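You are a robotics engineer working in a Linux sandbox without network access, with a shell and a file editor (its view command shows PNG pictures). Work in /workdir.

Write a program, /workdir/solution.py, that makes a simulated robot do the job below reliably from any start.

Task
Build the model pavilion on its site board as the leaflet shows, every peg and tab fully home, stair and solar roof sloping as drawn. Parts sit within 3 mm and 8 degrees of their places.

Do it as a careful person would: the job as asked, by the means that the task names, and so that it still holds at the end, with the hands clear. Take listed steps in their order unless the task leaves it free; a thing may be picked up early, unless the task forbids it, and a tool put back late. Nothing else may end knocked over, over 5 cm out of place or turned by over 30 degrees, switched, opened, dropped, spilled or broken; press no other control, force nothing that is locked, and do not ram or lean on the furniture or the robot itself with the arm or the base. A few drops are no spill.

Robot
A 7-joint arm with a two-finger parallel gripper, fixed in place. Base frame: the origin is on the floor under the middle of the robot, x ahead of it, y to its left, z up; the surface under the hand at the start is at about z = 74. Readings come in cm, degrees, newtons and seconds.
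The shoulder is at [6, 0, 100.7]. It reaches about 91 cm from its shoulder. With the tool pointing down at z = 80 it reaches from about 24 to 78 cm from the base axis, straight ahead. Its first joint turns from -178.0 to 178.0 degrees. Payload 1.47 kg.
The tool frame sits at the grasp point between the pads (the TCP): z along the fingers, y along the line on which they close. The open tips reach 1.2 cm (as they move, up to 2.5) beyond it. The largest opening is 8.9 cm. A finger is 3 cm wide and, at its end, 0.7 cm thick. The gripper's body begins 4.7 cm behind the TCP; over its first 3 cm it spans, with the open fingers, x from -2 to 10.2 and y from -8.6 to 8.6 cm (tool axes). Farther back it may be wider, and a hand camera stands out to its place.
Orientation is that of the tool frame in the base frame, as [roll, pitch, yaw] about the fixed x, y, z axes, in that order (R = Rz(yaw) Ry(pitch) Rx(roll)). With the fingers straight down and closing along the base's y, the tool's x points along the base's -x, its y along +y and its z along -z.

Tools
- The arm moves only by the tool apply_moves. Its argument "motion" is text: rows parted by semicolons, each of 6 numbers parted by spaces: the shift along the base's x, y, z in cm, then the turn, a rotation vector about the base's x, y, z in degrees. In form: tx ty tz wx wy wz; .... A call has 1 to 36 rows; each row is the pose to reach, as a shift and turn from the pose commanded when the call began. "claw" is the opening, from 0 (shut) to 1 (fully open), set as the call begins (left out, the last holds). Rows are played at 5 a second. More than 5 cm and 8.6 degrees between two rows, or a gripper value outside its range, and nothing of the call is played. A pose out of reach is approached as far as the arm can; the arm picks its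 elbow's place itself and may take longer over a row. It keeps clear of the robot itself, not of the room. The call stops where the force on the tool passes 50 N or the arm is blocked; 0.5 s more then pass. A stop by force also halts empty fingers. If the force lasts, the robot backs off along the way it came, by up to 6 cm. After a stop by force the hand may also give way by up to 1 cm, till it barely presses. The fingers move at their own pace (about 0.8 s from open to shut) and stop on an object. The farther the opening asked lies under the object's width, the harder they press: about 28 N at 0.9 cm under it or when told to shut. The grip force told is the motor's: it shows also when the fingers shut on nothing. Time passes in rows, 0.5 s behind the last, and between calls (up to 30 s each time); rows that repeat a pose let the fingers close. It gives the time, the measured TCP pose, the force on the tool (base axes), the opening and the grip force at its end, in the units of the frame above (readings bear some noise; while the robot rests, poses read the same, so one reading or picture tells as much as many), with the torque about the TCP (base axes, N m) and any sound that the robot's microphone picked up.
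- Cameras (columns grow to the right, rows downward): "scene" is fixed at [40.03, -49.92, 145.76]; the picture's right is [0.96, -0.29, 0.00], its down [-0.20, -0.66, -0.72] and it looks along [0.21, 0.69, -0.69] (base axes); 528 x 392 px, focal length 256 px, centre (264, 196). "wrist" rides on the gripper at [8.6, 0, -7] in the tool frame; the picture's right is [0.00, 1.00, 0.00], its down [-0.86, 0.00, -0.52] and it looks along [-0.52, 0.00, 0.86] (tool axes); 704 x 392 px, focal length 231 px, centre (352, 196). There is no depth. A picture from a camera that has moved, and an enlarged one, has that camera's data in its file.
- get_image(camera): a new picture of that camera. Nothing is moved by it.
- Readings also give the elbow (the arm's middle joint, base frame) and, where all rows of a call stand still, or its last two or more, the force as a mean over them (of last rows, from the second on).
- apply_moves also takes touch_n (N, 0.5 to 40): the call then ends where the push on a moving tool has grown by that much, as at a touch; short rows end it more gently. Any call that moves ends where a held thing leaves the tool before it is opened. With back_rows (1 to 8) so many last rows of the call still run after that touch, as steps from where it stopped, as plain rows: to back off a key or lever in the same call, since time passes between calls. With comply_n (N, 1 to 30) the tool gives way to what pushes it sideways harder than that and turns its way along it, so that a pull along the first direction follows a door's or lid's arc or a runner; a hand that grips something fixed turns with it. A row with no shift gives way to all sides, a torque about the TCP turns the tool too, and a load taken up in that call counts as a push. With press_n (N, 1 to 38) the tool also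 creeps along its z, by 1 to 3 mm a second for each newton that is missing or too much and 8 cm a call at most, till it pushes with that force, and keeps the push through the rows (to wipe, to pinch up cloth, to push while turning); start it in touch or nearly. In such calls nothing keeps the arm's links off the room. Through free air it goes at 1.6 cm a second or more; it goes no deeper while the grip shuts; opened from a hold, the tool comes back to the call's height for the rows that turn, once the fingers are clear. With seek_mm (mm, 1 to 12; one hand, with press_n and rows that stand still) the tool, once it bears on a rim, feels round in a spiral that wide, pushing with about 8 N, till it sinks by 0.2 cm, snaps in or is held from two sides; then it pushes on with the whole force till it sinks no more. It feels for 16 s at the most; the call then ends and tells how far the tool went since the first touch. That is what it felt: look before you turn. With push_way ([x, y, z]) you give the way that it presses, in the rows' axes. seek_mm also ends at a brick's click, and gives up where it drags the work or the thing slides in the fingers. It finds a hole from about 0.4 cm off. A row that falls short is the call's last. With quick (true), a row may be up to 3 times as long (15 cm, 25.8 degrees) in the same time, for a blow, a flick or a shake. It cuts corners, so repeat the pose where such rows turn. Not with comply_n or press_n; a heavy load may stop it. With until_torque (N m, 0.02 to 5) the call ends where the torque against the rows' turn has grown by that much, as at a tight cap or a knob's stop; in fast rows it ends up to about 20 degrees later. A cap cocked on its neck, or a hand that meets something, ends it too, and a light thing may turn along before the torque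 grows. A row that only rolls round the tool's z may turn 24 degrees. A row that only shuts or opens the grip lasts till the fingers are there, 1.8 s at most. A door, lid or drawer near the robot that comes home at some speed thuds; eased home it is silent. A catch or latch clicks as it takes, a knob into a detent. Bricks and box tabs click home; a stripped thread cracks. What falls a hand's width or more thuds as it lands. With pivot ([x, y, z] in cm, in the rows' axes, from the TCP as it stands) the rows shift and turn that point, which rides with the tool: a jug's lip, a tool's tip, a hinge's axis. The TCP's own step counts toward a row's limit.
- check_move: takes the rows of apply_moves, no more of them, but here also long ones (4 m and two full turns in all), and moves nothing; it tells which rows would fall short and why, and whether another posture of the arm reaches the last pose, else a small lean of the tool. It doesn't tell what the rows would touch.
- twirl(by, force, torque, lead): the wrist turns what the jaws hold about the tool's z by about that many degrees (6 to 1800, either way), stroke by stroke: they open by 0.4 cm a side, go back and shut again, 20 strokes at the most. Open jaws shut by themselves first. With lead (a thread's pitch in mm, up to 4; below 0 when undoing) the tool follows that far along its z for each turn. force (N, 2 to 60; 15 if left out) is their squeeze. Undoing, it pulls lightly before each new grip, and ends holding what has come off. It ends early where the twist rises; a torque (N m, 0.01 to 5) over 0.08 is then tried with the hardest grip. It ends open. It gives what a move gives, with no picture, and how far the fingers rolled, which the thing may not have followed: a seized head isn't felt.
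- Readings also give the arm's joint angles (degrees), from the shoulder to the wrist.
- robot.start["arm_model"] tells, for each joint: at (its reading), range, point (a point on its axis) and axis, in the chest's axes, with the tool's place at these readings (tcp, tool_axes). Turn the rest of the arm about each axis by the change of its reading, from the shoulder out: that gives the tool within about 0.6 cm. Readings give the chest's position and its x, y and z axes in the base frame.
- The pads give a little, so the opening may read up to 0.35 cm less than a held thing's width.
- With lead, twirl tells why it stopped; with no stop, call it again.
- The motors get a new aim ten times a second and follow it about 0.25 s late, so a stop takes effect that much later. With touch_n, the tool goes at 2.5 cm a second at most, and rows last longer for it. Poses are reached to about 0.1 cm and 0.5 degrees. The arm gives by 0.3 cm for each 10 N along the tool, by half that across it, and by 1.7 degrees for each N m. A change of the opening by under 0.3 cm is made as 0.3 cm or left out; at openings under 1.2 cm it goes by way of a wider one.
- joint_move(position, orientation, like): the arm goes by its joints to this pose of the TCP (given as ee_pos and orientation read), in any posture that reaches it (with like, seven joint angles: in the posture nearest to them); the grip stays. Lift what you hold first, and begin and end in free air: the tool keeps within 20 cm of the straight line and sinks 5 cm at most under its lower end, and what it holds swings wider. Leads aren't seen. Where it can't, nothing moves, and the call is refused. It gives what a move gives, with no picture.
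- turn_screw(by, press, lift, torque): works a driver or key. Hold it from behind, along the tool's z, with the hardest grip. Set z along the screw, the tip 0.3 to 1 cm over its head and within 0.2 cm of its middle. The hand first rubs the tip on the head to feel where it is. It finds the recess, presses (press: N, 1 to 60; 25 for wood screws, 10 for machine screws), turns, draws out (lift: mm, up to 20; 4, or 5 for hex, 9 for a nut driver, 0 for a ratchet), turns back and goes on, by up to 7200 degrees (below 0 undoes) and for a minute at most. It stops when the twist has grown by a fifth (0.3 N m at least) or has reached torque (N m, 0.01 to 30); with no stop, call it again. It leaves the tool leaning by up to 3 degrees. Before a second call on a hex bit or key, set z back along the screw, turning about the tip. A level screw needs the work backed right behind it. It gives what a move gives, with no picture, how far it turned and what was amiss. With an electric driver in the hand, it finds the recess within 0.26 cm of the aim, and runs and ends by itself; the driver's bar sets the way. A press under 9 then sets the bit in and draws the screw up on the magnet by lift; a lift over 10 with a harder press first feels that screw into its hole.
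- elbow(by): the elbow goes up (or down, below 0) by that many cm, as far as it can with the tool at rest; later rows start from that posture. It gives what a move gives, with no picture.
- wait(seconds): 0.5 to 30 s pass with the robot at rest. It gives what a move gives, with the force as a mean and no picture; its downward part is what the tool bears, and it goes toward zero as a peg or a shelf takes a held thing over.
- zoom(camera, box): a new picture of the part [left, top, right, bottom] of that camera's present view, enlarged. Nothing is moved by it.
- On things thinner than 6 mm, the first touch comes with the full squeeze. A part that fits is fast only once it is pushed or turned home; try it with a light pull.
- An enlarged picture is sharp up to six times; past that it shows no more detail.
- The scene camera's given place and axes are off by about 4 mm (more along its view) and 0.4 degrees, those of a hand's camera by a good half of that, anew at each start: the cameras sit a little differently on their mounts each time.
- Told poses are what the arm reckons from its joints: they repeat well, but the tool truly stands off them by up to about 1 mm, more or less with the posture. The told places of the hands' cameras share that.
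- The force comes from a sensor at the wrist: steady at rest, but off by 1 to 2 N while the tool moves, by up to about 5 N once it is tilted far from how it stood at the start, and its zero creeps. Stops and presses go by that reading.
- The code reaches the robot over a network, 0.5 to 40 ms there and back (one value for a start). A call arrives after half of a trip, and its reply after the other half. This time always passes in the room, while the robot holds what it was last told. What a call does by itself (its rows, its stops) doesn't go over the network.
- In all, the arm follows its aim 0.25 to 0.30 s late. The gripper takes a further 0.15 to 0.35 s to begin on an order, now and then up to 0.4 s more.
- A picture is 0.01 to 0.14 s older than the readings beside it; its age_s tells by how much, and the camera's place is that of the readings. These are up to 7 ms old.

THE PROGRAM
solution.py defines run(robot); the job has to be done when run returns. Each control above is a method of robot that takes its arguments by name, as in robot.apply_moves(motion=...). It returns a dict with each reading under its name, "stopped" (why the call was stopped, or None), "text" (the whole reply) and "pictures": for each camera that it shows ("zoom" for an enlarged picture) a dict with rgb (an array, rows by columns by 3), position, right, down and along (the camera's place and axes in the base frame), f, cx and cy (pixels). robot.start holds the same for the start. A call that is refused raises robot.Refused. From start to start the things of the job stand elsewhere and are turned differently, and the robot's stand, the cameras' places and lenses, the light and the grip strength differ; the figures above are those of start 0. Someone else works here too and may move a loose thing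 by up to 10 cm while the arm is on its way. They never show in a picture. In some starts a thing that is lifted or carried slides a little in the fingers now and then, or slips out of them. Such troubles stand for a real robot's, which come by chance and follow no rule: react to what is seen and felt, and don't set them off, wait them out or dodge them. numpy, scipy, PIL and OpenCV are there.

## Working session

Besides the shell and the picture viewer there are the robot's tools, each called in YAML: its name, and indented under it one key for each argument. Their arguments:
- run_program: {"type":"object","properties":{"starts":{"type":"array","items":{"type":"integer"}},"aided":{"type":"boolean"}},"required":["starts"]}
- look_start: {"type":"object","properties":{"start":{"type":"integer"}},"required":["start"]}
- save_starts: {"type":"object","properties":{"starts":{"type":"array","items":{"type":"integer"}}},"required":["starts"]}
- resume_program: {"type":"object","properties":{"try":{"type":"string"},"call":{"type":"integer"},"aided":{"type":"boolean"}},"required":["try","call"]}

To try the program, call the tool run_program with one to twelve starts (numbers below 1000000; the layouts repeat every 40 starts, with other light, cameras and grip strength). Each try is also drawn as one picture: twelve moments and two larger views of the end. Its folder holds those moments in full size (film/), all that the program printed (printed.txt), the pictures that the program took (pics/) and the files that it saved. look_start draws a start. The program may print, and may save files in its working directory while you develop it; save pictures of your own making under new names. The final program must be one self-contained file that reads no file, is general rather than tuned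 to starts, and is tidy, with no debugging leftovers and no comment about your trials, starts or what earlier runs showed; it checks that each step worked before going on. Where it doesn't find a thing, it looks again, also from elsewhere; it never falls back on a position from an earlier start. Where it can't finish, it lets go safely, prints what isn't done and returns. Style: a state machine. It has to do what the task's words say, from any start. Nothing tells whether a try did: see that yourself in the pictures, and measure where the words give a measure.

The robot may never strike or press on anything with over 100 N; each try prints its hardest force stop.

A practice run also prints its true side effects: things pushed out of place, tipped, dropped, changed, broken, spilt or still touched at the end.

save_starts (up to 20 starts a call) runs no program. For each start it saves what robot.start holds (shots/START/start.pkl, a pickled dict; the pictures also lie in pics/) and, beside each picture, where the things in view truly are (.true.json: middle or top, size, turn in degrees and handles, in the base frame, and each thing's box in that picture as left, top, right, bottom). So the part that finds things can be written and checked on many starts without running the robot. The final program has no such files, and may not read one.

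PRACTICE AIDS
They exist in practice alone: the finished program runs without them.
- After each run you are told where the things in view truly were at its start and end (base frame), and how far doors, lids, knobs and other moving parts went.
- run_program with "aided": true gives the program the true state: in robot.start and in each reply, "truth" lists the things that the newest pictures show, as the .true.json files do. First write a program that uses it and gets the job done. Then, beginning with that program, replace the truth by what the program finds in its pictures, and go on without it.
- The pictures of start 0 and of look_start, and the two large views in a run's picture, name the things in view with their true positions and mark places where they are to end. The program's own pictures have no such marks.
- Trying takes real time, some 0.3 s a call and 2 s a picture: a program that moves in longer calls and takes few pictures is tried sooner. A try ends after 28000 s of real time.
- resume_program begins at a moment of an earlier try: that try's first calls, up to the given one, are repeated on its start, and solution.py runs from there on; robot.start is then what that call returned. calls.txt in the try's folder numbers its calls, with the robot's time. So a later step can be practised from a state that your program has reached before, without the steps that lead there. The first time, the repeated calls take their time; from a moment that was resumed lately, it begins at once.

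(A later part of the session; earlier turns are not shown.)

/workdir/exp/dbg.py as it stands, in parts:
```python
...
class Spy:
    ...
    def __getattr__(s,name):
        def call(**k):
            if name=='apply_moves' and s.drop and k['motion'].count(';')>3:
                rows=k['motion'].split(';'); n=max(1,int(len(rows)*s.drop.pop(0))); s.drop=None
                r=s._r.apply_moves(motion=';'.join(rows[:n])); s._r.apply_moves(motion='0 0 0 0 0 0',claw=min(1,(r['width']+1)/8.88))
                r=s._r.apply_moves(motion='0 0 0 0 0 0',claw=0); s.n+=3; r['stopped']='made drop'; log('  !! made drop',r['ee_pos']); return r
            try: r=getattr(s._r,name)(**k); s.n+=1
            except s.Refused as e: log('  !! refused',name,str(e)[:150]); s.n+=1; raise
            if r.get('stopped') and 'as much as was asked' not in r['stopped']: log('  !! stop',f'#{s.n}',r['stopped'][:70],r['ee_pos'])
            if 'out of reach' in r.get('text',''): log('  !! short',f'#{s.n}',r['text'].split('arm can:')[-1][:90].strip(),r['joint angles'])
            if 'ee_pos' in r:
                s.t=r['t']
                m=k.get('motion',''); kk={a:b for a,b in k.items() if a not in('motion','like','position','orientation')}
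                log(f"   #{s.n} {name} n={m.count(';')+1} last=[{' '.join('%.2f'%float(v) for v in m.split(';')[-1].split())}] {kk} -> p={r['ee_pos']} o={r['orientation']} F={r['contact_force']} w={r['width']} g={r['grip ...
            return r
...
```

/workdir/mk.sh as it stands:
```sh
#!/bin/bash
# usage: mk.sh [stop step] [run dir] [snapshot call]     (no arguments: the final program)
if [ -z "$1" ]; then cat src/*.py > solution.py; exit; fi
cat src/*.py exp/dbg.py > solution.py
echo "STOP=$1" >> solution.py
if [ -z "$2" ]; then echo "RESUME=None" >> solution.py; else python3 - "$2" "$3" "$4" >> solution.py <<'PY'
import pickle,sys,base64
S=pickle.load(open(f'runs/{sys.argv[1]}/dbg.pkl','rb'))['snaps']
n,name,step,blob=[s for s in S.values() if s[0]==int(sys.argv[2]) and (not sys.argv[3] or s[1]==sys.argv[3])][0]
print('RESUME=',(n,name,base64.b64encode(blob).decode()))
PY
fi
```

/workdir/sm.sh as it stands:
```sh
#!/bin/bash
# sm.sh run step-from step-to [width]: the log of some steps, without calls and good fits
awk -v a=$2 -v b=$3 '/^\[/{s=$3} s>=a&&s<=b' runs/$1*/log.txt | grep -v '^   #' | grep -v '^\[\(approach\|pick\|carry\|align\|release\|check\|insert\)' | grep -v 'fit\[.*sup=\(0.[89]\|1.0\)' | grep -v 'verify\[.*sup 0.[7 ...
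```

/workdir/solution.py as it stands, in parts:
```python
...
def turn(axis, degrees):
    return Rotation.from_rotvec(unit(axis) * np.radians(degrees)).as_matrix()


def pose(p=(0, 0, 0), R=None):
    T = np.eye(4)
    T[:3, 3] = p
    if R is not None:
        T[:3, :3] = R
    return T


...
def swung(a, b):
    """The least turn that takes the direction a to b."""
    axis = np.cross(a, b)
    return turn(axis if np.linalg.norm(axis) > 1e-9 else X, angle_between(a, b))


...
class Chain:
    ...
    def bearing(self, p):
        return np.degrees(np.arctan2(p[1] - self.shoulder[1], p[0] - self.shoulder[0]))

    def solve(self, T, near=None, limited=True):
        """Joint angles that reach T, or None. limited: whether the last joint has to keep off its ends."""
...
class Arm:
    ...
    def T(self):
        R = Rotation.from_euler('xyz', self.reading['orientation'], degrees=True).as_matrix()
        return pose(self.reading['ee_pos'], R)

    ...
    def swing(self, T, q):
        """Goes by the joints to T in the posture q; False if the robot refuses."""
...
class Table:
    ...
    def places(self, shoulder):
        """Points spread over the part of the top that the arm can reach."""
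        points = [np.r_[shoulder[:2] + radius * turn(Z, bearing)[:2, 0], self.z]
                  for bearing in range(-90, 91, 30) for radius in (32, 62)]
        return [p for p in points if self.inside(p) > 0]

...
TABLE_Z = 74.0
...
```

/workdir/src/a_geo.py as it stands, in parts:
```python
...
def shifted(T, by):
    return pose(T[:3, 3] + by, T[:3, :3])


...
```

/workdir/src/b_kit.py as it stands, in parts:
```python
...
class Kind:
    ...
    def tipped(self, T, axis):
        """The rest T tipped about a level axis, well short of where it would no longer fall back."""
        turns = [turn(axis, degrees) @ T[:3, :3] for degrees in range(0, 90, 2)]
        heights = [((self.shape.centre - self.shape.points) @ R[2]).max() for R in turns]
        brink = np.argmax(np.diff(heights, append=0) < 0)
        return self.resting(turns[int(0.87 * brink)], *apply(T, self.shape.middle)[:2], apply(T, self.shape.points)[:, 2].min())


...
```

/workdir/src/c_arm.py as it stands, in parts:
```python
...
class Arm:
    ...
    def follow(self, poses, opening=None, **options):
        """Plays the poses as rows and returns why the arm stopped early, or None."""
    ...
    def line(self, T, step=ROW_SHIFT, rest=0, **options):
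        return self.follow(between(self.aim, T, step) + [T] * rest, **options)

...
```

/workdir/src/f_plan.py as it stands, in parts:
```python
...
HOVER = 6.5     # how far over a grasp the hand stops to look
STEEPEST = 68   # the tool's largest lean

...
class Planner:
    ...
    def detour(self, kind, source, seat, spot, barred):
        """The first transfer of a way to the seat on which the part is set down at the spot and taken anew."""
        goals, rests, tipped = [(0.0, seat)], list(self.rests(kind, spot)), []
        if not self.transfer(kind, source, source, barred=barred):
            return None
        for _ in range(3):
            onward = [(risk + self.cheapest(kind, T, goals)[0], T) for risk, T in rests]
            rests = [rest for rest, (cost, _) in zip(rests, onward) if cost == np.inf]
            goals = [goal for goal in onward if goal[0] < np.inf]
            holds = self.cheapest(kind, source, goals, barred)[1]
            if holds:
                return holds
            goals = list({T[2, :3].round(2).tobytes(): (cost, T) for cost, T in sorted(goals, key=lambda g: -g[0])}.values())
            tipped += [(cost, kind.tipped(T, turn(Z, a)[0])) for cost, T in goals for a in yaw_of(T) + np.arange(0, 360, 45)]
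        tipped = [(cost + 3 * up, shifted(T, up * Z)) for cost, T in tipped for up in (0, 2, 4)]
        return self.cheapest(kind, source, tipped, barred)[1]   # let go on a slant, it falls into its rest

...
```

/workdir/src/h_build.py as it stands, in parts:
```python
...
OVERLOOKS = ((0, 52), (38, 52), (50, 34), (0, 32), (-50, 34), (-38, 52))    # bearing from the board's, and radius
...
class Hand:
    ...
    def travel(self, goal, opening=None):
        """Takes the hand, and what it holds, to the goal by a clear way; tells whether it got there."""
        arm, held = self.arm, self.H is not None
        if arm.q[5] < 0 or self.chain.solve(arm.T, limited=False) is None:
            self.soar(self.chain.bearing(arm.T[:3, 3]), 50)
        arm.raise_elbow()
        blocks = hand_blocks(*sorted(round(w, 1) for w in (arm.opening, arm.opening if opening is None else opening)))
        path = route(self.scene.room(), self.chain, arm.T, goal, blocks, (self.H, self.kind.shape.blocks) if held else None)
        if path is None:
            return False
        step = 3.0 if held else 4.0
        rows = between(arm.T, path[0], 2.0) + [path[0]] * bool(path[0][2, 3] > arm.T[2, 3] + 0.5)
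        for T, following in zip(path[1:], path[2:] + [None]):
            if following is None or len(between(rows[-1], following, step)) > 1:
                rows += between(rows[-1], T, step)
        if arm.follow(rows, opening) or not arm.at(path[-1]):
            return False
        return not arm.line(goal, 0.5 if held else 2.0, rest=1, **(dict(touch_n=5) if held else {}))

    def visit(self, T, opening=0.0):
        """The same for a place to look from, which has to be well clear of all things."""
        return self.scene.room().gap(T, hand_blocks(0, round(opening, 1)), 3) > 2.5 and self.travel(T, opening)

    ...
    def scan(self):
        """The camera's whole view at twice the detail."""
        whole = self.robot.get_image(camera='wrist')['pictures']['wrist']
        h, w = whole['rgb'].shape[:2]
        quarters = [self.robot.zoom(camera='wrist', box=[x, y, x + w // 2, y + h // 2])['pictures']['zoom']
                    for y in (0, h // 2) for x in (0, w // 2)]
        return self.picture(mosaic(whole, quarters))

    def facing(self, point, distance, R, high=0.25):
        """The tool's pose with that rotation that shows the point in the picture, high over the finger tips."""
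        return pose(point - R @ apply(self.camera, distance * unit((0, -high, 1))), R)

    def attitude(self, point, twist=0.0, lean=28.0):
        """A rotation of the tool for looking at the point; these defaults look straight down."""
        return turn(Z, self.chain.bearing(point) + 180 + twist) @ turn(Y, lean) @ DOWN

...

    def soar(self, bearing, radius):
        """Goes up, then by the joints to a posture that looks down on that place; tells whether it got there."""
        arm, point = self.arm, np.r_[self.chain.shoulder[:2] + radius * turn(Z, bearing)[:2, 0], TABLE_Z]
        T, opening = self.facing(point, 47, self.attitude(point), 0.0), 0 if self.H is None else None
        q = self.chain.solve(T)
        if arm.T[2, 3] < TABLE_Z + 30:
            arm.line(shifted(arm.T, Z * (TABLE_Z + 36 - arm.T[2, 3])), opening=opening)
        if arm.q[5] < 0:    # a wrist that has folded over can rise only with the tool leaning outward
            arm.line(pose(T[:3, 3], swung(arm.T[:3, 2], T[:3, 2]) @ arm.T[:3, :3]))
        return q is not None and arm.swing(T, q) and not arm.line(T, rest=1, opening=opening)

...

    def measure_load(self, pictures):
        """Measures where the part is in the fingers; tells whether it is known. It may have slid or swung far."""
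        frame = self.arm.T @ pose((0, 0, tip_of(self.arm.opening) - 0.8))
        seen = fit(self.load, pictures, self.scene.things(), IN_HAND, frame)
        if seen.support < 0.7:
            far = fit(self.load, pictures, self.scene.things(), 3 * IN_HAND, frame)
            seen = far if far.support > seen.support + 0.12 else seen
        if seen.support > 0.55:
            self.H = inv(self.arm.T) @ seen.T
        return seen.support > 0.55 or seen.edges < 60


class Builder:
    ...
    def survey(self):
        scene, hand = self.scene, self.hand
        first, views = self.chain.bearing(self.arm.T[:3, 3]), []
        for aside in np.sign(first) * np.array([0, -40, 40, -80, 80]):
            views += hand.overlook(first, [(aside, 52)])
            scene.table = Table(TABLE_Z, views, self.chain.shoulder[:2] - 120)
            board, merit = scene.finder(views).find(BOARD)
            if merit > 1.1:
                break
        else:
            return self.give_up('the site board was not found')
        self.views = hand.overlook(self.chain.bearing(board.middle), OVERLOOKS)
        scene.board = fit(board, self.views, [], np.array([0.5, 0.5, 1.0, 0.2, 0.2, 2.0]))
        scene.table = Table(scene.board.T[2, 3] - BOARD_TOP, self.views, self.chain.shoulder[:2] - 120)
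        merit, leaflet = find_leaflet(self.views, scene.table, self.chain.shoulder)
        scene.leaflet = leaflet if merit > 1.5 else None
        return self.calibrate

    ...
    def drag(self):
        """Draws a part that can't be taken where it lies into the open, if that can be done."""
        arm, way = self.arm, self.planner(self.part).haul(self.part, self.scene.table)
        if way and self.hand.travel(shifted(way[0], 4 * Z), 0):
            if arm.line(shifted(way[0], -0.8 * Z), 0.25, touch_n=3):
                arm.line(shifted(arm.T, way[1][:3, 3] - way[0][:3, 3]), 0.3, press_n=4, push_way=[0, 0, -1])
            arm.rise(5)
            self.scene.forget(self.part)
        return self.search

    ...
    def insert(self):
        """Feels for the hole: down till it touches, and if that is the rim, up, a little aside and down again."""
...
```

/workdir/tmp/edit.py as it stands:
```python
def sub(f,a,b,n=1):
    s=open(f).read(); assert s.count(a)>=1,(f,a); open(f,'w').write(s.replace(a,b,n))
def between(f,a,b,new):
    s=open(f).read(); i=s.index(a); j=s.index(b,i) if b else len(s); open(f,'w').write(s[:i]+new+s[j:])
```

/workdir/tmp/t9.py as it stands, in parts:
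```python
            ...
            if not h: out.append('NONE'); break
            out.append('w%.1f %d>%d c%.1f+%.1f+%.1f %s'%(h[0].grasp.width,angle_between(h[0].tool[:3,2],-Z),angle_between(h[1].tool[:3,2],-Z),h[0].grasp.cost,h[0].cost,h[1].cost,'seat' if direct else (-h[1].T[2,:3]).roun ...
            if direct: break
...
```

run_program:
  starts: [3,9]

```text
start 3: the program ran to its end; ended at 496 s after 332 calls; force stops 0; side effects: none; picture: runs/025_start3/film.png
truly, at the start (base frame, cm): model site board middle [52.2, 2.2, 74.9], turned 3.0 degrees; grey lift core middle [35.3, 12.5, 76.5], turned 97.0 degrees; white column middle [32.5, 36.0, 77.2], turned -90.0 degrees; white column middle [32.5, 31.0, 77.2], turned -90.0 degrees; white column middle [32.5, 26.0, 77.2], turned -90.0 degrees; white column middle [32.5, 21.0, 77.2], turned -90.0 degrees; orange wall middle [38.0, 35.0, 76.9], turned -90.0 degrees; yellow end wall middle [41.5, -20.5, 77.2], turned -90.0 degrees; teal window screen middle [35.8, -24.0, 76.9], turned -90.0 degrees; round tree middle [32.6, 46.7, 76.8], turned -119.0 degrees; orange wall middle [38.0, 27.8, 76.9], turned -90.0 degrees; yellow end wall middle [41.5, -25.0, 77.2], turned -90.0 degrees; teal window screen middle [31.8, -24.0, 76.9], turned -90.0 degrees; round tree middle [50.8, 32.2, 76.8], turned -93.0 degrees; pointed tree middle [28.3, 30.2, 77.5], turned -149.0 degrees; red stair middle [32.3, -48.6, 76.8], turned 67.0 degrees
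truly, at the end (base frame, cm): model site board middle [52.2, 2.2, 74.9], turned 3.0 degrees; grey lift core middle [35.3, 12.5, 76.5], turned 97.0 degrees; white column middle [32.5, 36.0, 77.2], turned -90.0 degrees; white column middle [32.5, 31.0, 77.2], turned -90.0 degrees; white column middle [32.5, 26.0, 77.2], turned -90.0 degrees; white column middle [32.5, 21.0, 77.2], turned -90.0 degrees; orange wall middle [38.0, 35.0, 76.9], turned -90.0 degrees; yellow end wall middle [41.5, -20.5, 77.2], turned -90.0 degrees; teal window screen middle [55.6, 16.9, 74.3], turned 4.0 degrees; round tree middle [32.6, 46.7, 76.8], turned -119.0 degrees; orange wall middle [38.0, 27.8, 76.9], turned -90.0 degrees; yellow end wall middle [41.5, -25.0, 77.2], turned -90.0 degrees; teal window screen middle [31.8, -24.0, 76.9], turned -90.0 degrees; round tree middle [50.8, 32.2, 76.8], turned -93.0 degrees; pointed tree middle [28.3, 30.2, 77.5], turned -149.0 degrees; red stair middle [32.3, -48.6, 76.8], turned 67.0 degrees
9 goals
window screen [ 31.9 -24.   76.9] tilt 0
window screen [55.4 12.6 76.6] tilt 13
takeable True
window screen [ 31.9 -24.1  76.9] tilt 0
window screen [55.6 15.3 74.3] tilt 89
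takeable False
window screen [ 31.9 -24.1  76.9] tilt 0
window screen [55.6 16.9 74.3] tilt 91
dome [ 44.5 -53.6  75.5] tilt 177
dome [ 45.9 -56.1  75.5] tilt 178
dome [ 44.9 -55.7  75.6] tilt 178
built 0 real 576 s 0:lay_ 0:drag 0:sear 0:drag 0:sear 0:lay_ 0:sear 0:lay_ 0:sear 0:lay_ 0:sear 0:lay_ 0:sear

start 9: the program ran to its end; ended at 461 s after 344 calls; force stops 0; side effects: none; picture: runs/025_start9/film.png
truly, at the start (base frame, cm): model site board middle [45.2, -4.4, 74.9], turned 91.0 degrees; grey lift core middle [25.3, 8.9, 76.5], turned 29.0 degrees; orange wall middle [34.2, 29.6, 76.9], turned -89.0 degrees; yellow end wall middle [35.7, -22.6, 77.2], turned -90.0 degrees; teal window screen middle [30.0, -26.2, 76.9], turned -90.0 degrees; round tree middle [41.2, 34.8, 76.8], turned -12.0 degrees; orange wall middle [34.3, 22.4, 76.9], turned -89.0 degrees; yellow end wall middle [35.7, -27.1, 77.2], turned -90.0 degrees; teal window screen middle [26.0, -26.2, 76.9], turned -90.0 degrees; round tree middle [35.1, 40.3, 76.8], turned 46.0 degrees; pointed tree middle [30.4, 5.6, 77.5], turned 146.0 degrees; red stair middle [27.4, -11.9, 76.8], turned -115.0 degrees; solar roof middle [47.4, -48.8, 75.1], turned 167.0 degrees; gold lantern middle [53.8, -35.2, 75.2], turned -19.0 degrees; white upper floor middle [55.2, 26.3, 76.5], turned -70.0 degrees; grey roof middle [51.4, -25.7, 74.9], turned 4.0 degrees
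truly, at the end (base frame, cm): model site board middle [45.2, -4.4, 74.9], turned 91.0 degrees; grey lift core middle [25.3, 8.9, 76.5], turned 29.0 degrees; orange wall middle [34.2, 29.6, 76.9], turned -89.0 degrees; yellow end wall middle [35.7, -22.6, 77.2], turned -90.0 degrees; teal window screen middle [51.2, 13.0, 74.3], turned 2.0 degrees; round tree middle [41.2, 34.8, 76.8], turned -12.0 degrees; orange wall middle [34.3, 22.4, 76.9], turned -89.0 degrees; yellow end wall middle [35.7, -27.1, 77.2], turned -90.0 degrees; teal window screen middle [26.0, -26.2, 76.9], turned -90.0 degrees; round tree middle [35.1, 40.3, 76.8], turned 46.0 degrees; pointed tree middle [30.4, 5.6, 77.5], turned 146.0 degrees; red stair middle [27.4, -11.9, 76.8], turned -115.0 degrees; solar roof middle [47.4, -48.8, 75.1], turned 167.0 degrees; white upper floor middle [55.2, 26.3, 76.5], turned -70.0 degrees; grey roof middle [51.4, -25.7, 74.9], turned 4.0 degrees; blue dome middle [30.0, -58.4, 75.5], turned 76.0 degrees
9 goals
window screen [ 26.1 -26.3  77. ] tilt 1
window screen [48.9 12.3 74.3] tilt 90
takeable False
window screen [ 26.1 -26.3  77. ] tilt 1
window screen [48.9 12.3 74.3] tilt 91
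takeable False
window screen [ 26.1 -26.3  77. ] tilt 1
window screen [51.3 13.  74.4] tilt 91
dome [ 31.2 -58.1  75.6] tilt 179
dome [ 24.6 -60.1  75.5] tilt 179
dome [ 30.  -58.5  75.6] tilt 2
built 0 real 611 s 0:sear 0:lay_ 0:sear 0:drag 0:sear 0:drag 0:sear 0:lay_ 0:sear 0:lay_ 0:sear 0:lay_ 0:sear
```

```bash
cd /workdir && for r in 025_start9 025_start3; do echo $r; awk '/^\[drag/{p=1} /^\[search/{p=0} p' runs/$r/log.txt | sed 's/  */ /g; s/apply_moves//; s/ el=.*\] / /' | cut -c1-200 | head -24; done; grep -h -E 'grasp dome|!!|lay_down' runs/025_start*/log.txt | cut -c1-170
```

```text
025_start9
[drag] step 0 call 156 t=169 real=319
[drag] step 0 call 177 t=194 real=344
 #178  n=10 last=[-0.10 -0.98 -9.86 5.28 -3.34 -56.03] {'claw': 0.0} -> p=[48.86, 12.28, 82.25] o=[180.0, -0.1, 30.0] F=[0.0, 0.1, 0.1] w=0.0 g=22.7 
 #179  n=2 last=[-0.00 0.01 -1.22 -0.01 0.02 0.00] {} -> p=[48.87, 12.37, 81.1] o=[180.0, -0.2, 30.1] F=[0.1, -0.2, 0.3] w=0.0 g=22.9 
 #180  n=20 last=[-0.00 -0.01 -4.81 -0.02 0.03 -0.02] {'touch_n': 3} -> p=[48.83, 12.36, 77.07] o=[-180.0, -0.2, 30.2] F=[0.1, -0.2, 0.5] w=0.0 g=23.0 STOP stopped in row 19: the force on the tool cha
 #181  n=14 last=[3.86 1.04 0.00 0.00 0.00 0.00] {'press_n': 4, 'push_way': [0, 0, -1]} -> p=[52.67, 13.35, 77.07] o=[-180.0, -0.1, 30.2] F=[-0.8, -0.4, 3.8] w=0.0 g=22.0 
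 #182  n=6 last=[0.00 0.00 5.00 0.00 0.00 0.00] {} -> p=[52.66, 13.37, 81.92] o=[-180.0, -0.2, 30.1] F=[0.2, -0.2, -0.2] w=0.0 g=23.0 
025_start3
[drag] step 0 call 99 t=114 real=190
 #100  n=4 last=[-0.24 -1.04 0.41 12.37 0.50 -3.67] {'claw': 0.0} -> p=[55.39, 12.71, 84.22] o=[-179.8, -0.2, -0.1] F=[0.1, 0.0, 0.4] w=0.0 g=23.0 
 #101  n=2 last=[0.00 -0.01 0.00 -0.04 0.04 0.02] {} -> p=[55.41, 12.65, 84.23] o=[-179.9, -0.2, -0.1] F=[0.3, 0.0, 0.3] w=0.0 g=22.9 
 #102  n=20 last=[-0.00 -0.00 -4.80 -0.02 0.04 0.02] {'touch_n': 3} -> p=[55.43, 12.58, 79.4] o=[-179.6, 0.2, -0.1] F=[0.4, 0.2, 0.2] w=0.0 g=22.6 
 #103  n=6 last=[0.00 0.00 5.00 0.00 0.00 0.00] {} -> p=[55.37, 12.58, 84.42] o=[-179.6, 0.2, -0.1] F=[-0.1, 0.1, 0.1] w=0.0 g=22.8 
[drag] step 0 call 124 t=138 real=218
 #125 elbow n=1 last=[] {'by': 3.403878177898946} -> p=[55.54, 13.69, 94.37] o=[180.0, 6.0, 84.3] F=[0.2, 0.3, 0.6] w=0.0 g=22.9 
 #126  n=10 last=[0.02 1.59 -11.85 5.24 -3.36 -54.29] {'claw': 0.0} -> p=[55.56, 15.23, 82.53] o=[-179.9, 0.0, 29.7] F=[0.6, 0.0, 0.2] w=0.0 g=22.7 
 #127  n=2 last=[0.00 0.01 -1.48 -0.02 -0.01 0.06] {} -> p=[55.55, 15.24, 81.07] o=[-179.8, 0.0, 29.9] F=[-0.1, 0.2, 0.1] w=0.0 g=22.6 
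 #128  n=20 last=[0.00 0.00 -4.81 -0.03 -0.02 0.02] {'touch_n': 3} -> p=[55.61, 15.23, 77.06] o=[-179.9, 0.0, 29.8] F=[-0.2, 0.2, -0.1] w=0.0 g=22.6 STOP stopped in row 19: the force on the tool chang
 #129  n=7 last=[0.00 2.00 0.00 0.00 0.00 0.00] {'press_n': 4, 'push_way': [0, 0, -1]} -> p=[55.62, 17.22, 77.03] o=[180.0, 0.0, 29.8] F=[-0.5, -0.7, 5.1] w=0.0 g=22.4 
 #130  n=6 last=[0.00 0.00 5.00 0.00 0.00 0.00] {} -> p=[55.58, 17.29, 81.91] o=[-179.9, -0.1, 29.8] F=[0.0, 0.3, -0.1] w=0.0 g=22.7 
  !! refused joint_move it found no way there; nothing moved
  !! gone[find_parts] #79 lift core [49.73  3.54 77.74]
[lay_down] step 0 call 93 t=108 real=182
[lay_down] step 0 call 166 t=224 real=301
  !! gone[review] #193 dome [ 46.85 -51.91  76.49]
[lay_down] step 0 call 212 t=306 real=384
  !! gone[review] #239 dome [ 46.58 -52.08  80.01]
[lay_down] step 0 call 257 t=387 real=464
  !! gone[review] #284 dome [ 46.71 -52.1   79.9 ]
[lay_down] step 0 call 305 t=471 real=551
  !! gone[review] #332 dome [ 46.52 -52.09  79.94]
  !! refused joint_move it found no way there; nothing moved
  !! gone[find_parts] #79 lift core [43.81 -6.97 77.76]
  !! refused joint_move it found no way there; nothing moved
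  !! gone[find_parts] #116 lift core [43.79 -7.01 77.74]
[lay_down] step 0 call 129 t=148 real=287
  !! gone[review] #156 window screen [48.81  9.73 76.54]
[lay_down] step 0 call 222 t=278 real=423
  !! gone[review] #249 dome [ 33.52 -56.77  76.17]
[lay_down] step 0 call 269 t=358 real=505
  !! gone[review] #296 dome [ 33.59 -56.63  80.11]
[lay_down] step 0 call 317 t=436 real=585
  !! gone[review] #344 dome [ 33.78 -56.54  80.11]
```

```bash
cd /workdir && python3 - <<'E'
import sys; sys.path.insert(0,'tmp')
from edit import *
sub('src/f_plan.py','STEEPEST = 68 ','STEEPEST = 77 ')
sub('src/f_plan.py','for up in (0, 2, 4)]','for up in (0, 1, 2, 4)]')
sub('src/b_kit.py','int(0.87 * brink)','int(0.84 * brink)')
sub('src/h_build.py','''                arm.line(shifted(arm.T, way[1][:3, 3] - way[0][:3, 3]), 0.3, press_n=4, push_way=[0, 0, -1])
''','''                end = shifted(arm.T, way[1][:3, 3] - way[0][:3, 3])
                arm.follow([arm.T] * 5 + between(arm.T, end, 0.3) + [end], press_n=6, push_way=[0, 0, -1])
''')
E
sed -i "s/(-h\[1\].T\[2,:3\]).round(1)))/str((-h[1].T[2,:3]).round(2))+' up %.1f'%(apply(h[1].T,kind.shape.points)[:,2].min()-74)))/" tmp/t9.py; timeout 550 python3 tmp/t9.py 13 2>&1 | cut -c1-200; grep -B3 -A1 'refused' runs/025_start9/log.txt | cut -c1-200 | sed 's/  */ /g' | head -12
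```

```text
13 dome [-0. -0. -1.] w4.6 0>0 c1.7+0.0+0.5 seat 1s
13 dome [-0. -0.  1.] w4.6 75>45 c5.2+7.4+2.9 [ 0.87 -0.   -0.5 ] up 1.0 | w4.6 29>29 c2.7+1.4+1.4 seat 84s
 #24 apply_moves n=2 last=[0.03 0.01 -0.00 -0.14 0.15 0.09] {'claw': 0.0} -> p=[29.41, 22.18, 110.73] o=[-179.9, -28.0, 43.4] F=[0.1, 0.1, 0.1] w=0.0 g=22.4 el=122.31 q=[42, -54, 1, 146, 1, 60, -1] 
 #30 joint_move n=1 last=[] {} -> p=[36.04, -3.49, 110.73] o=[-179.9, -28.2, -6.5] F=[-0.1, 0.1, 0.1] w=0.0 g=22.7 el=120.5 q=[-6, -58, 0, 147, 0, 63, 0] 
 #31 apply_moves n=2 last=[0.02 0.01 -0.00 -0.07 0.21 -0.06] {'claw': 0.0} -> p=[36.07, -3.44, 110.75] o=[179.7, -27.9, -6.6] F=[-0.4, 0.3, 0.1] w=0.0 g=22.9 el=120.59 q=[-6, -58, 0, 147, 0, 63, 0] 
 !! refused joint_move it found no way there; nothing moved
 #38 joint_move n=1 last=[] {} -> p=[41.8, -35.38, 110.7] o=[-179.9, -28.1, -44.5] F=[0.4, 0.6, 0.1] w=0.0 g=22.2 el=130.31 q=[-43, -16, -1, 121, 0, 47, 0] 
--
 #96 apply_moves n=2 last=[0.04 0.04 -0.00 -0.13 -0.12 -0.02] {'claw': 0.0} -> p=[29.42, 22.29, 110.72] o=[179.7, -28.0, 43.7] F=[-0.2, -0.4, 0.0] w=0.0 g=22.6 el=122.29 q=[42, -54, 1, 146, 1, 60, -
 #102 joint_move n=1 last=[] {} -> p=[36.05, -3.44, 110.75] o=[180.0, -28.2, -6.3] F=[-0.3, -0.4, 0.2] w=0.0 g=22.7 el=120.49 q=[-6, -58, 0, 147, 0, 63, 0] 
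 #103 apply_moves n=2 last=[0.02 0.00 -0.02 0.02 0.20 -0.12] {'claw': 0.0} -> p=[36.06, -3.45, 110.74] o=[-179.9, -27.7, -6.4] F=[-0.2, -0.1, 0.1] w=0.0 g=23.2 el=120.69 q=[-6, -58, 0, 147, 0, 63, 0
 !! refused joint_move it found no way there; nothing moved
 #110 joint_move n=1 last=[] {} -> p=[41.92, -35.21, 110.69] o=[-180.0, -27.8, -44.3] F=[0.0, -0.1, 0.5] w=0.0 g=22.6 el=130.31 q=[-43, -16, -2, 121, -1, 47, 0] 
```

```bash
cd /workdir && python3 - <<'E'
import sys; sys.path.insert(0,'tmp')
from edit import *
between('src/h_build.py','    def soar(','    def measure_load','''    def vantage(self, bearing, radius):
        """The tool's pose that looks straight down on that place from high over it."""
        point = np.r_[self.chain.shoulder[:2] + radius * turn(Z, bearing)[:2, 0], TABLE_Z]
        return self.facing(point, 47, self.attitude(point), 0.0)

    def soar(self, T):
        """Goes up, then by the joints to a vantage; tells whether it got there."""
        arm, q, opening = self.arm, self.chain.solve(T), 0 if self.H is None else None
        if arm.T[2, 3] < TABLE_Z + 30:
            arm.line(shifted(arm.T, Z * (TABLE_Z + 36 - arm.T[2, 3])), opening=opening)
        if arm.q[5] < 0:    # a wrist that has folded over can rise only with the tool leaning outward
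            arm.line(pose(T[:3, 3], swung(arm.T[:3, 2], T[:3, 2]) @ arm.T[:3, :3]))
        return q is not None and arm.swing(T, q) and not arm.line(T, rest=1, opening=opening)

    def overlook(self, bearing, places):
        """Views of the table from high over these places."""
        vantages = [self.vantage(bearing + aside, radius) for aside, radius in places]
        return [self.scan() for T in vantages if self.soar(T) or self.scene.board and self.visit(T)]

''')
sub('src/h_build.py',"self.soar(self.chain.bearing(arm.T[:3, 3]), 50)","self.soar(self.vantage(self.chain.bearing(arm.T[:3, 3]), 50))")
sub('src/h_build.py',"""        self.views = hand.overlook(self.chain.bearing(board.middle), OVERLOOKS)
""","""        scene.board = board
        self.views = hand.overlook(self.chain.bearing(board.middle), OVERLOOKS)
""")
E
./mk.sh 20; echo "DROPP=0.45; SEED=2" >> solution.py
```

```text
(no output)
```

run_program:
  starts: [10,11,12,14]

```text
start 10: the program ran to its end; ended at 1378 s after 917 calls; force stops 0; side effects: none; picture: runs/026_start10/film.png
truly, at the start (base frame, cm): model site board middle [47.0, -15.0, 74.9], turned -90.0 degrees; grey lift core middle [62.3, -11.7, 76.5], turned 21.0 degrees; white column middle [36.7, 26.4, 77.2], turned -99.0 degrees; white column middle [35.9, 21.5, 77.2], turned -99.0 degrees; white column middle [35.1, 16.6, 77.2], turned -99.0 degrees; white column middle [34.3, 11.6, 77.2], turned -99.0 degrees; orange wall middle [42.0, 24.6, 76.9], turned -99.0 degrees; yellow end wall middle [41.8, -33.3, 77.2], turned -89.0 degrees; teal window screen middle [36.2, -37.0, 76.9], turned -89.0 degrees; round tree middle [32.4, -1.8, 76.8], turned -137.0 degrees; orange wall middle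 [40.8, 17.5, 76.9], turned -99.0 degrees; yellow end wall middle [41.9, -37.8, 77.2], turned -89.0 degrees; teal window screen middle [32.2, -37.1, 76.9], turned -89.0 degrees; round tree middle [29.7, -9.2, 76.8], turned 51.0 degrees; pointed tree middle [27.7, 15.7, 77.5], turned -171.0 degrees; red stair middle [54.8, -54.5, 76.8], turned 126.0 degrees
truly, at the end (base frame, cm): model site board middle [46.9, -15.0, 74.9], turned -90.0 degrees; grey lift core middle [48.3, -12.5, 77.7], turned 91.0 degrees; white column middle [52.3, -6.0, 78.0], turned -149.0 degrees; white column middle [52.4, -18.9, 78.0], turned 135.0 degrees; white column middle [44.3, -6.1, 78.0], turned -180.0 degrees; orange wall middle [52.4, -14.3, 77.7], turned -90.0 degrees; yellow end wall middle [41.8, -33.3, 77.2], turned -89.0 degrees; teal window screen middle [36.2, -37.0, 76.9], turned -89.0 degrees; round tree middle [32.4, -1.8, 76.8], turned -137.0 degrees; orange wall middle [44.4, -10.7, 77.7], turned -90.0 degrees; yellow end wall middle [41.9, -37.8, 77.2], turned -89.0 degrees; teal window screen middle [32.2, -37.1, 76.9], turned -89.0 degrees; round tree middle [29.7, -9.2, 76.8], turned 51.0 degrees; pointed tree middle [27.7, 15.7, 77.5], turned -171.0 degrees; red stair middle [54.8, -54.5, 76.8], turned 126.0 degrees; gold lantern middle [27.8, -32.2, 75.2], turned 88.0 degrees
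Not done, as there is no way to take the column: column, upper floor, yellow end wall, yellow end wall, window screen, window screen, roof, dome, solar roof, lantern, stair, pointed tree, round tree, round tree
built 6 real 2007 s 0:reco 0:sear 4:reco 4:sear 4:sear 5:reco 5:sear 5:sear 5:sear 5:sear 6:sear 6:sear 6:sear 6:sear 6:drag 6:sear 6:drag 6:sear 6:drag 6:sear 6:drag 6:sear

start 11: the program ran to its end; ended at 1826 s after 1217 calls; force stops 0; side effects: none; picture: runs/026_start11/film.png
truly, at the start (base frame, cm): model site board middle [43.6, -7.9, 74.9], turned -91.0 degrees; grey lift core middle [57.2, -7.6, 76.5], turned -130.0 degrees; white column middle [31.5, 25.7, 77.2], turned -90.0 degrees; white column middle [31.6, 20.7, 77.2], turned -90.0 degrees; white column middle [31.6, 15.7, 77.2], turned -90.0 degrees; white column middle [31.7, 10.7, 77.2], turned -90.0 degrees; orange wall middle [37.0, 24.7, 76.9], turned -90.0 degrees; yellow end wall middle [35.0, -27.6, 77.2], turned -93.0 degrees; teal window screen middle [29.2, -30.9, 76.9], turned -93.0 degrees; round tree middle [42.2, 25.8, 77.2], turned -90.0 degrees; orange wall middle [37.1, 17.5, 76.9], turned -90.0 degrees; yellow end wall middle [34.8, -32.1, 77.2], turned -93.0 degrees; teal window screen middle [25.2, -30.7, 76.9], turned -93.0 degrees; round tree middle [25.1, -4.6, 76.8], turned -21.0 degrees; pointed tree middle [51.1, 18.4, 77.5], turned 126.0 degrees; red stair middle [46.7, -33.0, 76.8], turned -102.0 degrees
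truly, at the end (base frame, cm): model site board middle [43.6, -7.9, 74.9], turned -91.0 degrees; white column middle [41.0, -11.8, 78.0], turned -160.0 degrees; white column middle [41.3, 1.0, 78.0], turned -46.0 degrees; yellow end wall middle [45.3, 1.0, 83.0], turned -91.0 degrees; round tree middle [36.6, -10.3, 78.0], turned -118.0 degrees; orange wall middle [41.1, -3.6, 77.7], turned -91.0 degrees; yellow end wall middle [45.1, -11.9, 83.0], turned -91.0 degrees; teal window screen middle [41.2, -5.4, 82.7], turned -91.0 degrees; round tree middle [36.7, 0.7, 78.0], turned 145.0 degrees; pointed tree middle [37.9, -18.8, 78.7], turned 37.0 degrees; red stair middle [46.1, -14.4, 78.0], turned -91.0 degrees; solar roof middle [45.2, -8.9, 86.4], turned -91.0 degrees; gold lantern middle [45.3, -3.4, 90.1], turned -102.0 degrees; white upper floor middle [45.2, -5.4, 82.7], turned -91.0 degrees; grey roof middle [45.2, -5.4, 86.1], turned -91.0 degrees; blue dome middle [45.3, -3.4, 87.8], turned -136.0 degrees
built 20 real 2197 s 0:reco 0:sear 2:reco 2:sear 3:reco 3:sear 8:reco 8:sear 9:reco 9:sear 12:reco 12:sear 13:back 13:sear 14:reco 14:sear 14:lay_ 15:reco 15:sear 15:lay_ 16:reco 16:sear 16:lay_ 18:reco 18:sear 18:sear 18:lay_ 19:reco 19:sear

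start 12: the program ran to its end; ended at 5007 s after 3012 calls; force stops 0; side effects: none; picture: runs/026_start12/film.png
truly, at the start (base frame, cm): model site board middle [47.8, -3.5, 74.9], turned -83.0 degrees; grey lift core middle [52.9, 16.8, 76.5], turned -112.0 degrees; white column middle [33.2, 30.5, 77.2], turned -90.0 degrees; white column middle [33.2, 25.5, 77.2], turned -90.0 degrees; white column middle [33.2, 20.5, 77.2], turned -90.0 degrees; white column middle [33.2, 15.5, 77.2], turned -90.0 degrees; orange wall middle [38.7, 29.5, 76.9], turned -90.0 degrees; yellow end wall middle [39.1, -25.2, 77.2], turned -93.0 degrees; teal window screen middle [33.2, -28.4, 76.9], turned -93.0 degrees; round tree middle [30.5, 5.6, 76.8], turned 69.0 degrees; orange wall middle [38.7, 22.3, 76.9], turned -90.0 degrees; yellow end wall middle [38.9, -29.7, 77.2], turned -93.0 degrees; teal window screen middle [29.2, -28.2, 76.9], turned -93.0 degrees; round tree middle [54.8, 32.3, 76.8], turned 166.0 degrees; pointed tree middle [32.2, -10.5, 77.5], turned 168.0 degrees; red stair middle [48.2, -54.6, 76.8], turned 19.0 degrees
truly, at the end (base frame, cm): model site board middle [48.0, -3.5, 74.9], turned -83.0 degrees; white column middle [44.5, 5.0, 78.0], turned -174.0 degrees; orange wall middle [45.0, 0.4, 77.7], turned -83.0 degrees; yellow end wall middle [50.0, -7.2, 83.0], turned 97.0 degrees; round tree middle [30.5, 5.6, 76.8], turned 69.0 degrees; teal window screen middle [45.1, -1.8, 83.2], turned -83.0 degrees; round tree middle [54.8, 32.3, 76.8], turned 166.0 degrees; pointed tree middle [32.2, -10.5, 77.5], turned 168.0 degrees; red stair middle [48.2, -54.6, 76.8], turned 19.0 degrees; solar roof middle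 [62.6, -19.2, 75.1], turned -42.0 degrees; white upper floor middle [49.3, -0.9, 82.7], turned -83.0 degrees; grey roof middle [49.3, -0.9, 86.3], turned -83.0 degrees; blue dome middle [55.0, -48.0, 75.5], turned -124.0 degrees; model parts holder middle [38.7, 23.0, 74.5], turned -90.0 degrees
Not done, as the lift core was not found: lift core, orange wall, orange wall, column, column, column, column, upper floor, yellow end wall, yellow end wall, window screen, window screen, roof, dome, solar roof, lantern, stair, pointed tree, round tree, round tree
built 0 real 9232 s 0:sear 1:reco 1:sear 2:lay_ 2:reco 2:sear 2:hops5 3:reco 3:sear 4:reco 4:sear 4:sear 6:reco 6:sear 7:reco 7:sear 8:reco 8:sear 8:back 8:back 8:back 8:back 9:sear 11:reco 11:sear 11:lay_ 11:sear 11:lay_ 12:reco 12:sear 12:hops5 12:hops13 12:hops25 12:set_ 12:lay_ 12:hops5 12:hops14 12:hops25 12:set_ 12:lay_ 12:hops5 12:hops13 12:hops25 12:set_ 12:lay_ 12:hops4 12:sear 12:hops5 12:hops13 12:hops25 12:set_ 12:lay_ 12:hops4 12:sear 12:hops5 12:hops13 12:hops25 12:set_ 12:lay_ 12:hops5 12:hops13 12:hops25 12:set_ 12:lay_ 12:hops5 12:hops13 12:hops25 12:set_ 12:reco 12:sear 0:sear 0:sear 0:sear

start 14: the program ran to its end; ended at 1345 s after 713 calls; force stops 0; side effects: none; picture: runs/026_start14/film.png
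truly, at the start (base frame, cm): model site board middle [37.2, 33.4, 74.9], turned -45.0 degrees; grey lift core middle [44.2, 49.4, 76.5], turned 87.0 degrees; white column middle [1.1, 52.0, 77.2], turned -45.0 degrees; orange wall middle [5.7, 55.2, 76.9], turned -45.0 degrees; yellow end wall middle [48.2, 15.0, 77.2], turned -47.0 degrees; teal window screen middle [46.4, 8.6, 76.9], turned -47.0 degrees; round tree middle [-3.9, 62.1, 76.8], turned -153.0 degrees; orange wall middle [10.8, 50.1, 76.9], turned -45.0 degrees; yellow end wall middle [51.2, 11.7, 77.2], turned -47.0 degrees; teal window screen middle [43.4, 5.9, 76.9], turned -47.0 degrees; round tree middle [26.4, 52.1, 76.8], turned 141.0 degrees; pointed tree middle [14.4, 38.6, 77.5], turned 111.0 degrees; red stair middle [51.2, 39.4, 76.8], turned -50.0 degrees; solar roof middle [33.1, 16.9, 75.1], turned 110.0 degrees; gold lantern middle [71.5, 6.8, 75.2], turned -105.0 degrees; white upper floor middle [18.4, 68.9, 76.5], turned 97.0 degrees
truly, at the end (base frame, cm): model site board middle [37.2, 33.3, 74.9], turned -45.0 degrees; white column middle [34.8, 43.6, 78.0], turned -75.0 degrees; yellow end wall middle [32.0, 40.8, 83.0], turned 135.0 degrees; teal window screen middle [26.2, 62.7, 78.5], turned 162.0 degrees; round tree middle [-3.9, 62.1, 76.8], turned -153.0 degrees; yellow end wall middle [41.1, 31.7, 83.0], turned -45.0 degrees; teal window screen middle [39.4, 39.1, 82.7], turned 135.0 degrees; round tree middle [40.0, 55.4, 75.2], turned -133.0 degrees; red stair middle [51.2, 39.4, 76.8], turned -50.0 degrees; gold lantern middle [71.5, 6.8, 75.2], turned -105.0 degrees; white upper floor middle [36.6, 36.2, 82.7], turned -45.0 degrees; grey roof middle [62.8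, 23.4, 74.9], turned 22.0 degrees; blue dome middle [75.8, 15.2, 75.5], turned -10.0 degrees; model parts holder middle [10.3, 50.5, 74.5], turned -45.0 degrees; leaflet middle [61.2, 60.4, 87.3], turned -41.0 degrees
Not done, as the window screen would not go home: window screen, roof, dome, solar roof, lantern, stair, pointed tree, round tree, round tree
built 11 real 1739 s 0:reco 0:sear 1:reco 1:sear 1:lay_ 2:lay_ 2:reco 2:sear 2:lay_ 3:reco 3:sear 4:reco 4:sear 6:reco 6:sear 10:reco 10:sear 11:lay_
```

```bash
cd /workdir && ./sm.sh 026_start10 4 6 150 | grep -v 'fit\[\(confirm\|at\)' | head -70
```

```text
 !! made drop [52.8, -13.21, 87.52]
[recover] step 4 call 223 t=283 real=411
[search] step 4 call 225 t=295 real=412
 find column: 0.56 [24.31 12.84 77.77] yaw -0 tilt 10 sup 0.49 32.4s
 !! refused joint_move it found no way there; nothing moved
 !! refused joint_move it found no way there; nothing moved
 verify[review] #291 rack of screens and end walls sup 0.96 off [0.27 0.15]
 find column: 0.54 [54.01 -13.17 75.71] yaw 116 tilt 94 sup 0.57 27.9s
 find column: 1.26 [39.64 -15.35 76.58] yaw -40 tilt 89 sup 0.73 18.1s
[choose] step 4 call 305 t=394 real=596
 grasp column G [-2.09 0. 5.14] z [0.87 0. -0.5] w 1.2 costs 2.23 4.19 4.05 play 0.6 1.3 lean 34>60 seat
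[search] step 4 call 313 t=430 real=626
 !! short #321 row 1
chest position: [-0.0, -0.01, 100.7]
chest axes: [[1.0, 0.0, 0.0], [0.0, 1.0, 0.0], [-68.8, -78.5, 45.6, 171.5, 61.4, 65.6, -42.4]
 verify[review] #336 rack of screens and end walls sup 0.87 off [0.27 0.33]
 find column: 1.04 [24.61 29.33 74.49] yaw 89 tilt 85 sup 0.72 18.5s
[choose] step 4 call 336 t=447 real=665
 grasp column G [0. 0. -0.02] z [-0. 0. 1.] w 1.2 costs 0.61 0.00 0.25 play 1.3 1.3 lean 0>0 seat
 == seated column [0.02 -0.03 -0.] [0.05 -0.13 0.] in tool [0.03 -0.02 0.] calls 2 -> release
[choose] step 4 call 355 t=500 real=700
 grasp column G [0.5 0. -0.02] z [0. 0. 1.] w 1.2 costs 0.79 0.01 0.09 play 1.3 1.3 lean 0>0 seat
 !! made drop [40.09, 4.16, 85.51]
[recover] step 5 call 367 t=516 real=715
[search] step 5 call 369 t=524 real=716
 !! gone[review] #391 column [24.61 29.33 74.49]
 find column: 1.24 [40.56 3.91 76.83] yaw 4 tilt 0 sup 0.78 6.6s
 find column: 0.00 7.9s
 !! gone[update] #391 column [24.61 29.33 74.49]
 !! refused joint_move it found no way there; nothing moved
 !! refused joint_move it found no way there; nothing moved
 verify[review] #436 rack of screens and end walls sup 0.96 off [0.29 0.16]
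 find column: 0.89 [47.55 -10.6 75.66] yaw -1 tilt 88 sup 0.61 32.1s
 find column: 1.17 [39.31 -15.22 76.53] yaw 2 tilt 91 sup 0.71 8.8s
[choose] step 5 call 450 t=618 real=861
 grasp column G [-2.09 0. 5.14] z [0.87 0. -0.5] w 1.2 costs 2.23 3.03 4.01 play 1.3 1.3 lean 33>60 seat
[search] step 5 call 458 t=650 real=891
 find column: 0.46 [39.39 -79.3 74.89] yaw 116 tilt 75 sup 0.52 20.9s
 !! refused joint_move it found no way there; nothing moved
 !! refused joint_move it found no way there; nothing moved
 find column: 0.60 [47.47 -10.74 75.56] yaw 23 tilt 91 sup 0.57 33.3s
 find column: 1.16 [39.59 -15.16 76.48] yaw -2 tilt 89 sup 0.69 7.3s
[choose] step 5 call 538 t=748 real=1039
 grasp column G [-2.33 0. 1.06] z [0.97 0. 0.26] w 1.2 costs 1.38 0.58 8.28 play 1.3 1.3 lean 14>75 seat
[search] step 5 call 542 t=774 real=1061
 find column: 0.44 [40.05 -79.26 74.91] yaw 133 tilt 81 sup 0.51 20.7s
 !! refused joint_move it found no way there; nothing moved
 !! refused joint_move it found no way there; nothing moved
 find column: 0.67 [53.99 -13.36 75.83] yaw 116 tilt 95 sup 0.59 30.8s
 find column: 1.14 [39.27 -15.08 76.44] yaw 9 tilt 94 sup 0.69 11.2s
[choose] step 5 call 622 t=872 real=1212
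 grasp column G [-2.26 0. 4.46] z [0.71 0. -0.71] w 1.2 costs 1.82 4.32 2.26 play 1.3 1.3 lean 41>45 seat
[search] step 5 call 630 t=903 real=1243
 find column: 0.99 [24.65 28.99 74.61] yaw 90 tilt 87 sup 0.64 19.9s
[choose] step 5 call 651 t=918 real=1282
 grasp column G [-0.5 0. -0.02] z [-0. 0. 1.] w 1.2 costs 0.79 0.00 0.09 play 1.3 1.3 lean 0>0 seat
 == seated column [0.01 0.01 0.02] [0.06 0.01 0.] in tool [-0. -0.01 -0.02] calls 2 -> release
[choose] step 5 call 670 t=966 real=1314
 grasp column G [-2.43 0. 4.63] z [0.71 0. -0.71] w 1.2 costs 2.39 2.65 2.88 play 1.3 1.3 lean 42>45 seat
[search] step 6 call 678 t=982 real=1329
 find column: 0.77 [23.35 -26.33 75.93] yaw 32 tilt 143 sup 0.53 29.4s
 !! refused joint_move it found no way there; nothing moved
 !! refused joint_move it found no way there; nothing moved
 find column: 0.38 [53.7 -13.02 76.54] yaw 55 tilt 119 sup 0.56 35.7s
 find column: 1.12 [39.44 -15.21 76.53] yaw 2 tilt 91 sup 0.69 6.7s
[choose] step 6 call 759 t=1084 real=1491
 grasp column G [-1.96 0. 5.06] z [0.87 0. -0.5] w 1.2 costs 1.63 3.91 4.27 play 1.3 1.3 lean 29>60 seat
[search] step 6 call 767 t=1116 real=1527
 find column: 1.01 [24.7 29.63 74.7] yaw 85 tilt 83 sup 0.64 36.4s
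[choose] step 6 call 788 t=1131 real=1590
```

```bash
cd /workdir && ./sm.sh 026_start14 10 11 170 | grep -v 'fit\[\(confirm\|at\)' | head -50
```

```text
 !! made drop [42.22, 34.13, 93.46]
[recover] step 10 call 585 t=878 real=1049
[search] step 10 call 587 t=889 real=1050
 verify[review] #608 dome sup 0.88 off [0.3 1.69]
 verify[review] #608 lantern sup 0.93 off [0.25 0.31]
 find window screen: 1.59 [42.2 46.6 74.34] yaw 149 tilt 89 sup 0.82 1.1s
[choose] step 10 call 608 t=904 real=1070
 grasp window screen G [0. 0. 4.89] z [0. 0. -1.] w 0.6 costs 0.51 0.11 0.90 play 1.3 0.9 lean 0>0 seat
 == seated window screen [0.08 0.13 0.04] [0.1 -0.24 0.05] in tool [0.03 0.15 -0.04] calls 2 -> release
[choose] step 10 call 629 t=954 real=1123
 grasp window screen G [4.45 -2.7 2.16] z [-0.5 0.87 0.] w 4.3 costs 4.25 2.13 5.32 play 0.9 1.3 lean 30>60 rest [26.96 64.56 78.45] [-1. -0. -0.]
[lay_down] step 11 call 644 t=1009 real=1197
[choose] step 11 call 650 t=1016 real=1202
 grasp window screen G [4.57 0. 6.06] z [-0.97 0. -0.26] w 0.6 costs 2.72 0.26 8.20 play 1.3 0.6 lean 15>75 seat
[choose] step 11 call 654 t=1028 real=1216
 grasp window screen G [1.66 -0. 1.89] z [-1. 0. 0.] w 4.9 costs 1.18 0.28 0.00 play 1.3 1.3 lean 1>0 rest [24.58 63.35 78.45] [-1. -0. -0.]
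 !! short #655 row 1
chest position: [-0.02, 0.0, 100.71]
chest axes: [[1.0, 0.0, 0.0], [0.0, 1.0, 0.0], [-60.0, -108.6, 56.5, 100.0, 116.6, 113.0, -36.2]
[choose] step 11 call 659 t=1064 real=1272
 grasp window screen G [4.57 0. 6.06] z [-0.97 0. -0.26] w 0.6 costs 2.72 0.26 8.20 play 1.3 0.6 lean 15>75 seat
[choose] step 11 call 664 t=1076 real=1283
 grasp window screen G [-1.66 0. 1.89] z [1. 0. 0.] w 4.9 costs 1.18 0.29 0.00 play 1.3 1.3 lean 1>0 rest [24.58 63.35 78.45] [1. 0. -0.]
[choose] step 11 call 668 t=1110 real=1338
 grasp window screen G [4.57 0. 6.06] z [-0.97 0. -0.26] w 0.6 costs 2.72 0.26 8.20 play 1.3 0.6 lean 15>75 seat
[choose] step 11 call 672 t=1120 real=1349
 grasp window screen G [1.66 -0. 1.89] z [-1. 0. 0.] w 4.9 costs 1.18 0.29 0.00 play 1.3 1.3 lean 1>0 rest [24.58 63.35 78.45] [-1. -0. -0.]
[choose] step 11 call 676 t=1155 real=1420
 grasp window screen G [4.57 0. 6.06] z [-0.97 0. -0.26] w 0.6 costs 2.72 0.26 8.20 play 1.3 0.6 lean 15>75 seat
[choose] step 11 call 680 t=1165 real=1430
 grasp window screen G [-1.66 0. 1.89] z [1. 0. 0.] w 4.9 costs 1.18 0.29 0.00 play 1.3 1.3 lean 1>0 rest [24.58 63.35 78.45] [1. 0. -0.]
[choose] step 11 call 684 t=1200 real=1491
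 grasp window screen G [-4.57 0. 6.06] z [0.97 0. -0.26] w 0.6 costs 2.72 0.26 8.20 play 1.3 0.6 lean 15>75 seat
[choose] step 11 call 688 t=1209 real=1501
 grasp window screen G [1.66 -0. 1.89] z [-1. 0. 0.] w 4.9 costs 1.18 0.28 0.00 play 1.3 1.3 lean 1>0 rest [24.58 63.35 78.45] [-1. -0. -0.]
[choose] step 11 call 692 t=1244 real=1591
 grasp window screen G [4.57 0. 6.06] z [-0.97 0. -0.26] w 0.6 costs 2.72 0.26 8.20 play 1.3 0.6 lean 15>75 seat
[choose] step 11 call 696 t=1254 real=1605
 grasp window screen G [1.66 -0. 1.89] z [-1. 0. 0.] w 4.9 costs 1.18 0.29 0.00 play 1.3 1.3 lean 1>0 rest [24.58 63.35 78.45] [-1. -0. -0.]
[choose] step 11 call 700 t=1289 real=1660
 grasp window screen G [4.57 0. 6.06] z [-0.97 0. -0.26] w 0.6 costs 2.72 0.26 8.20 play 1.3 0.6 lean 15>75 seat
[choose] step 11 call 704 t=1298 real=1669
 grasp window screen G [1.66 -0. 1.89] z [-1. 0. 0.] w 4.9 costs 1.18 0.28 0.00 play 1.3 1.3 lean 1>0 rest [24.58 63.35 78.45] [-1. -0. -0.]
[choose] step 11 call 708 t=1333 real=1729
 grasp window screen G [-4.57 0. 6.06] z [0.97 0. -0.26] w 0.6 costs 2.72 0.26 8.20 play 1.3 0.6 lean 15>75 seat
[choose] step 11 call 712 t=1343 real=1738
[finish] step 11 call 712 t=1343 real=1738
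```

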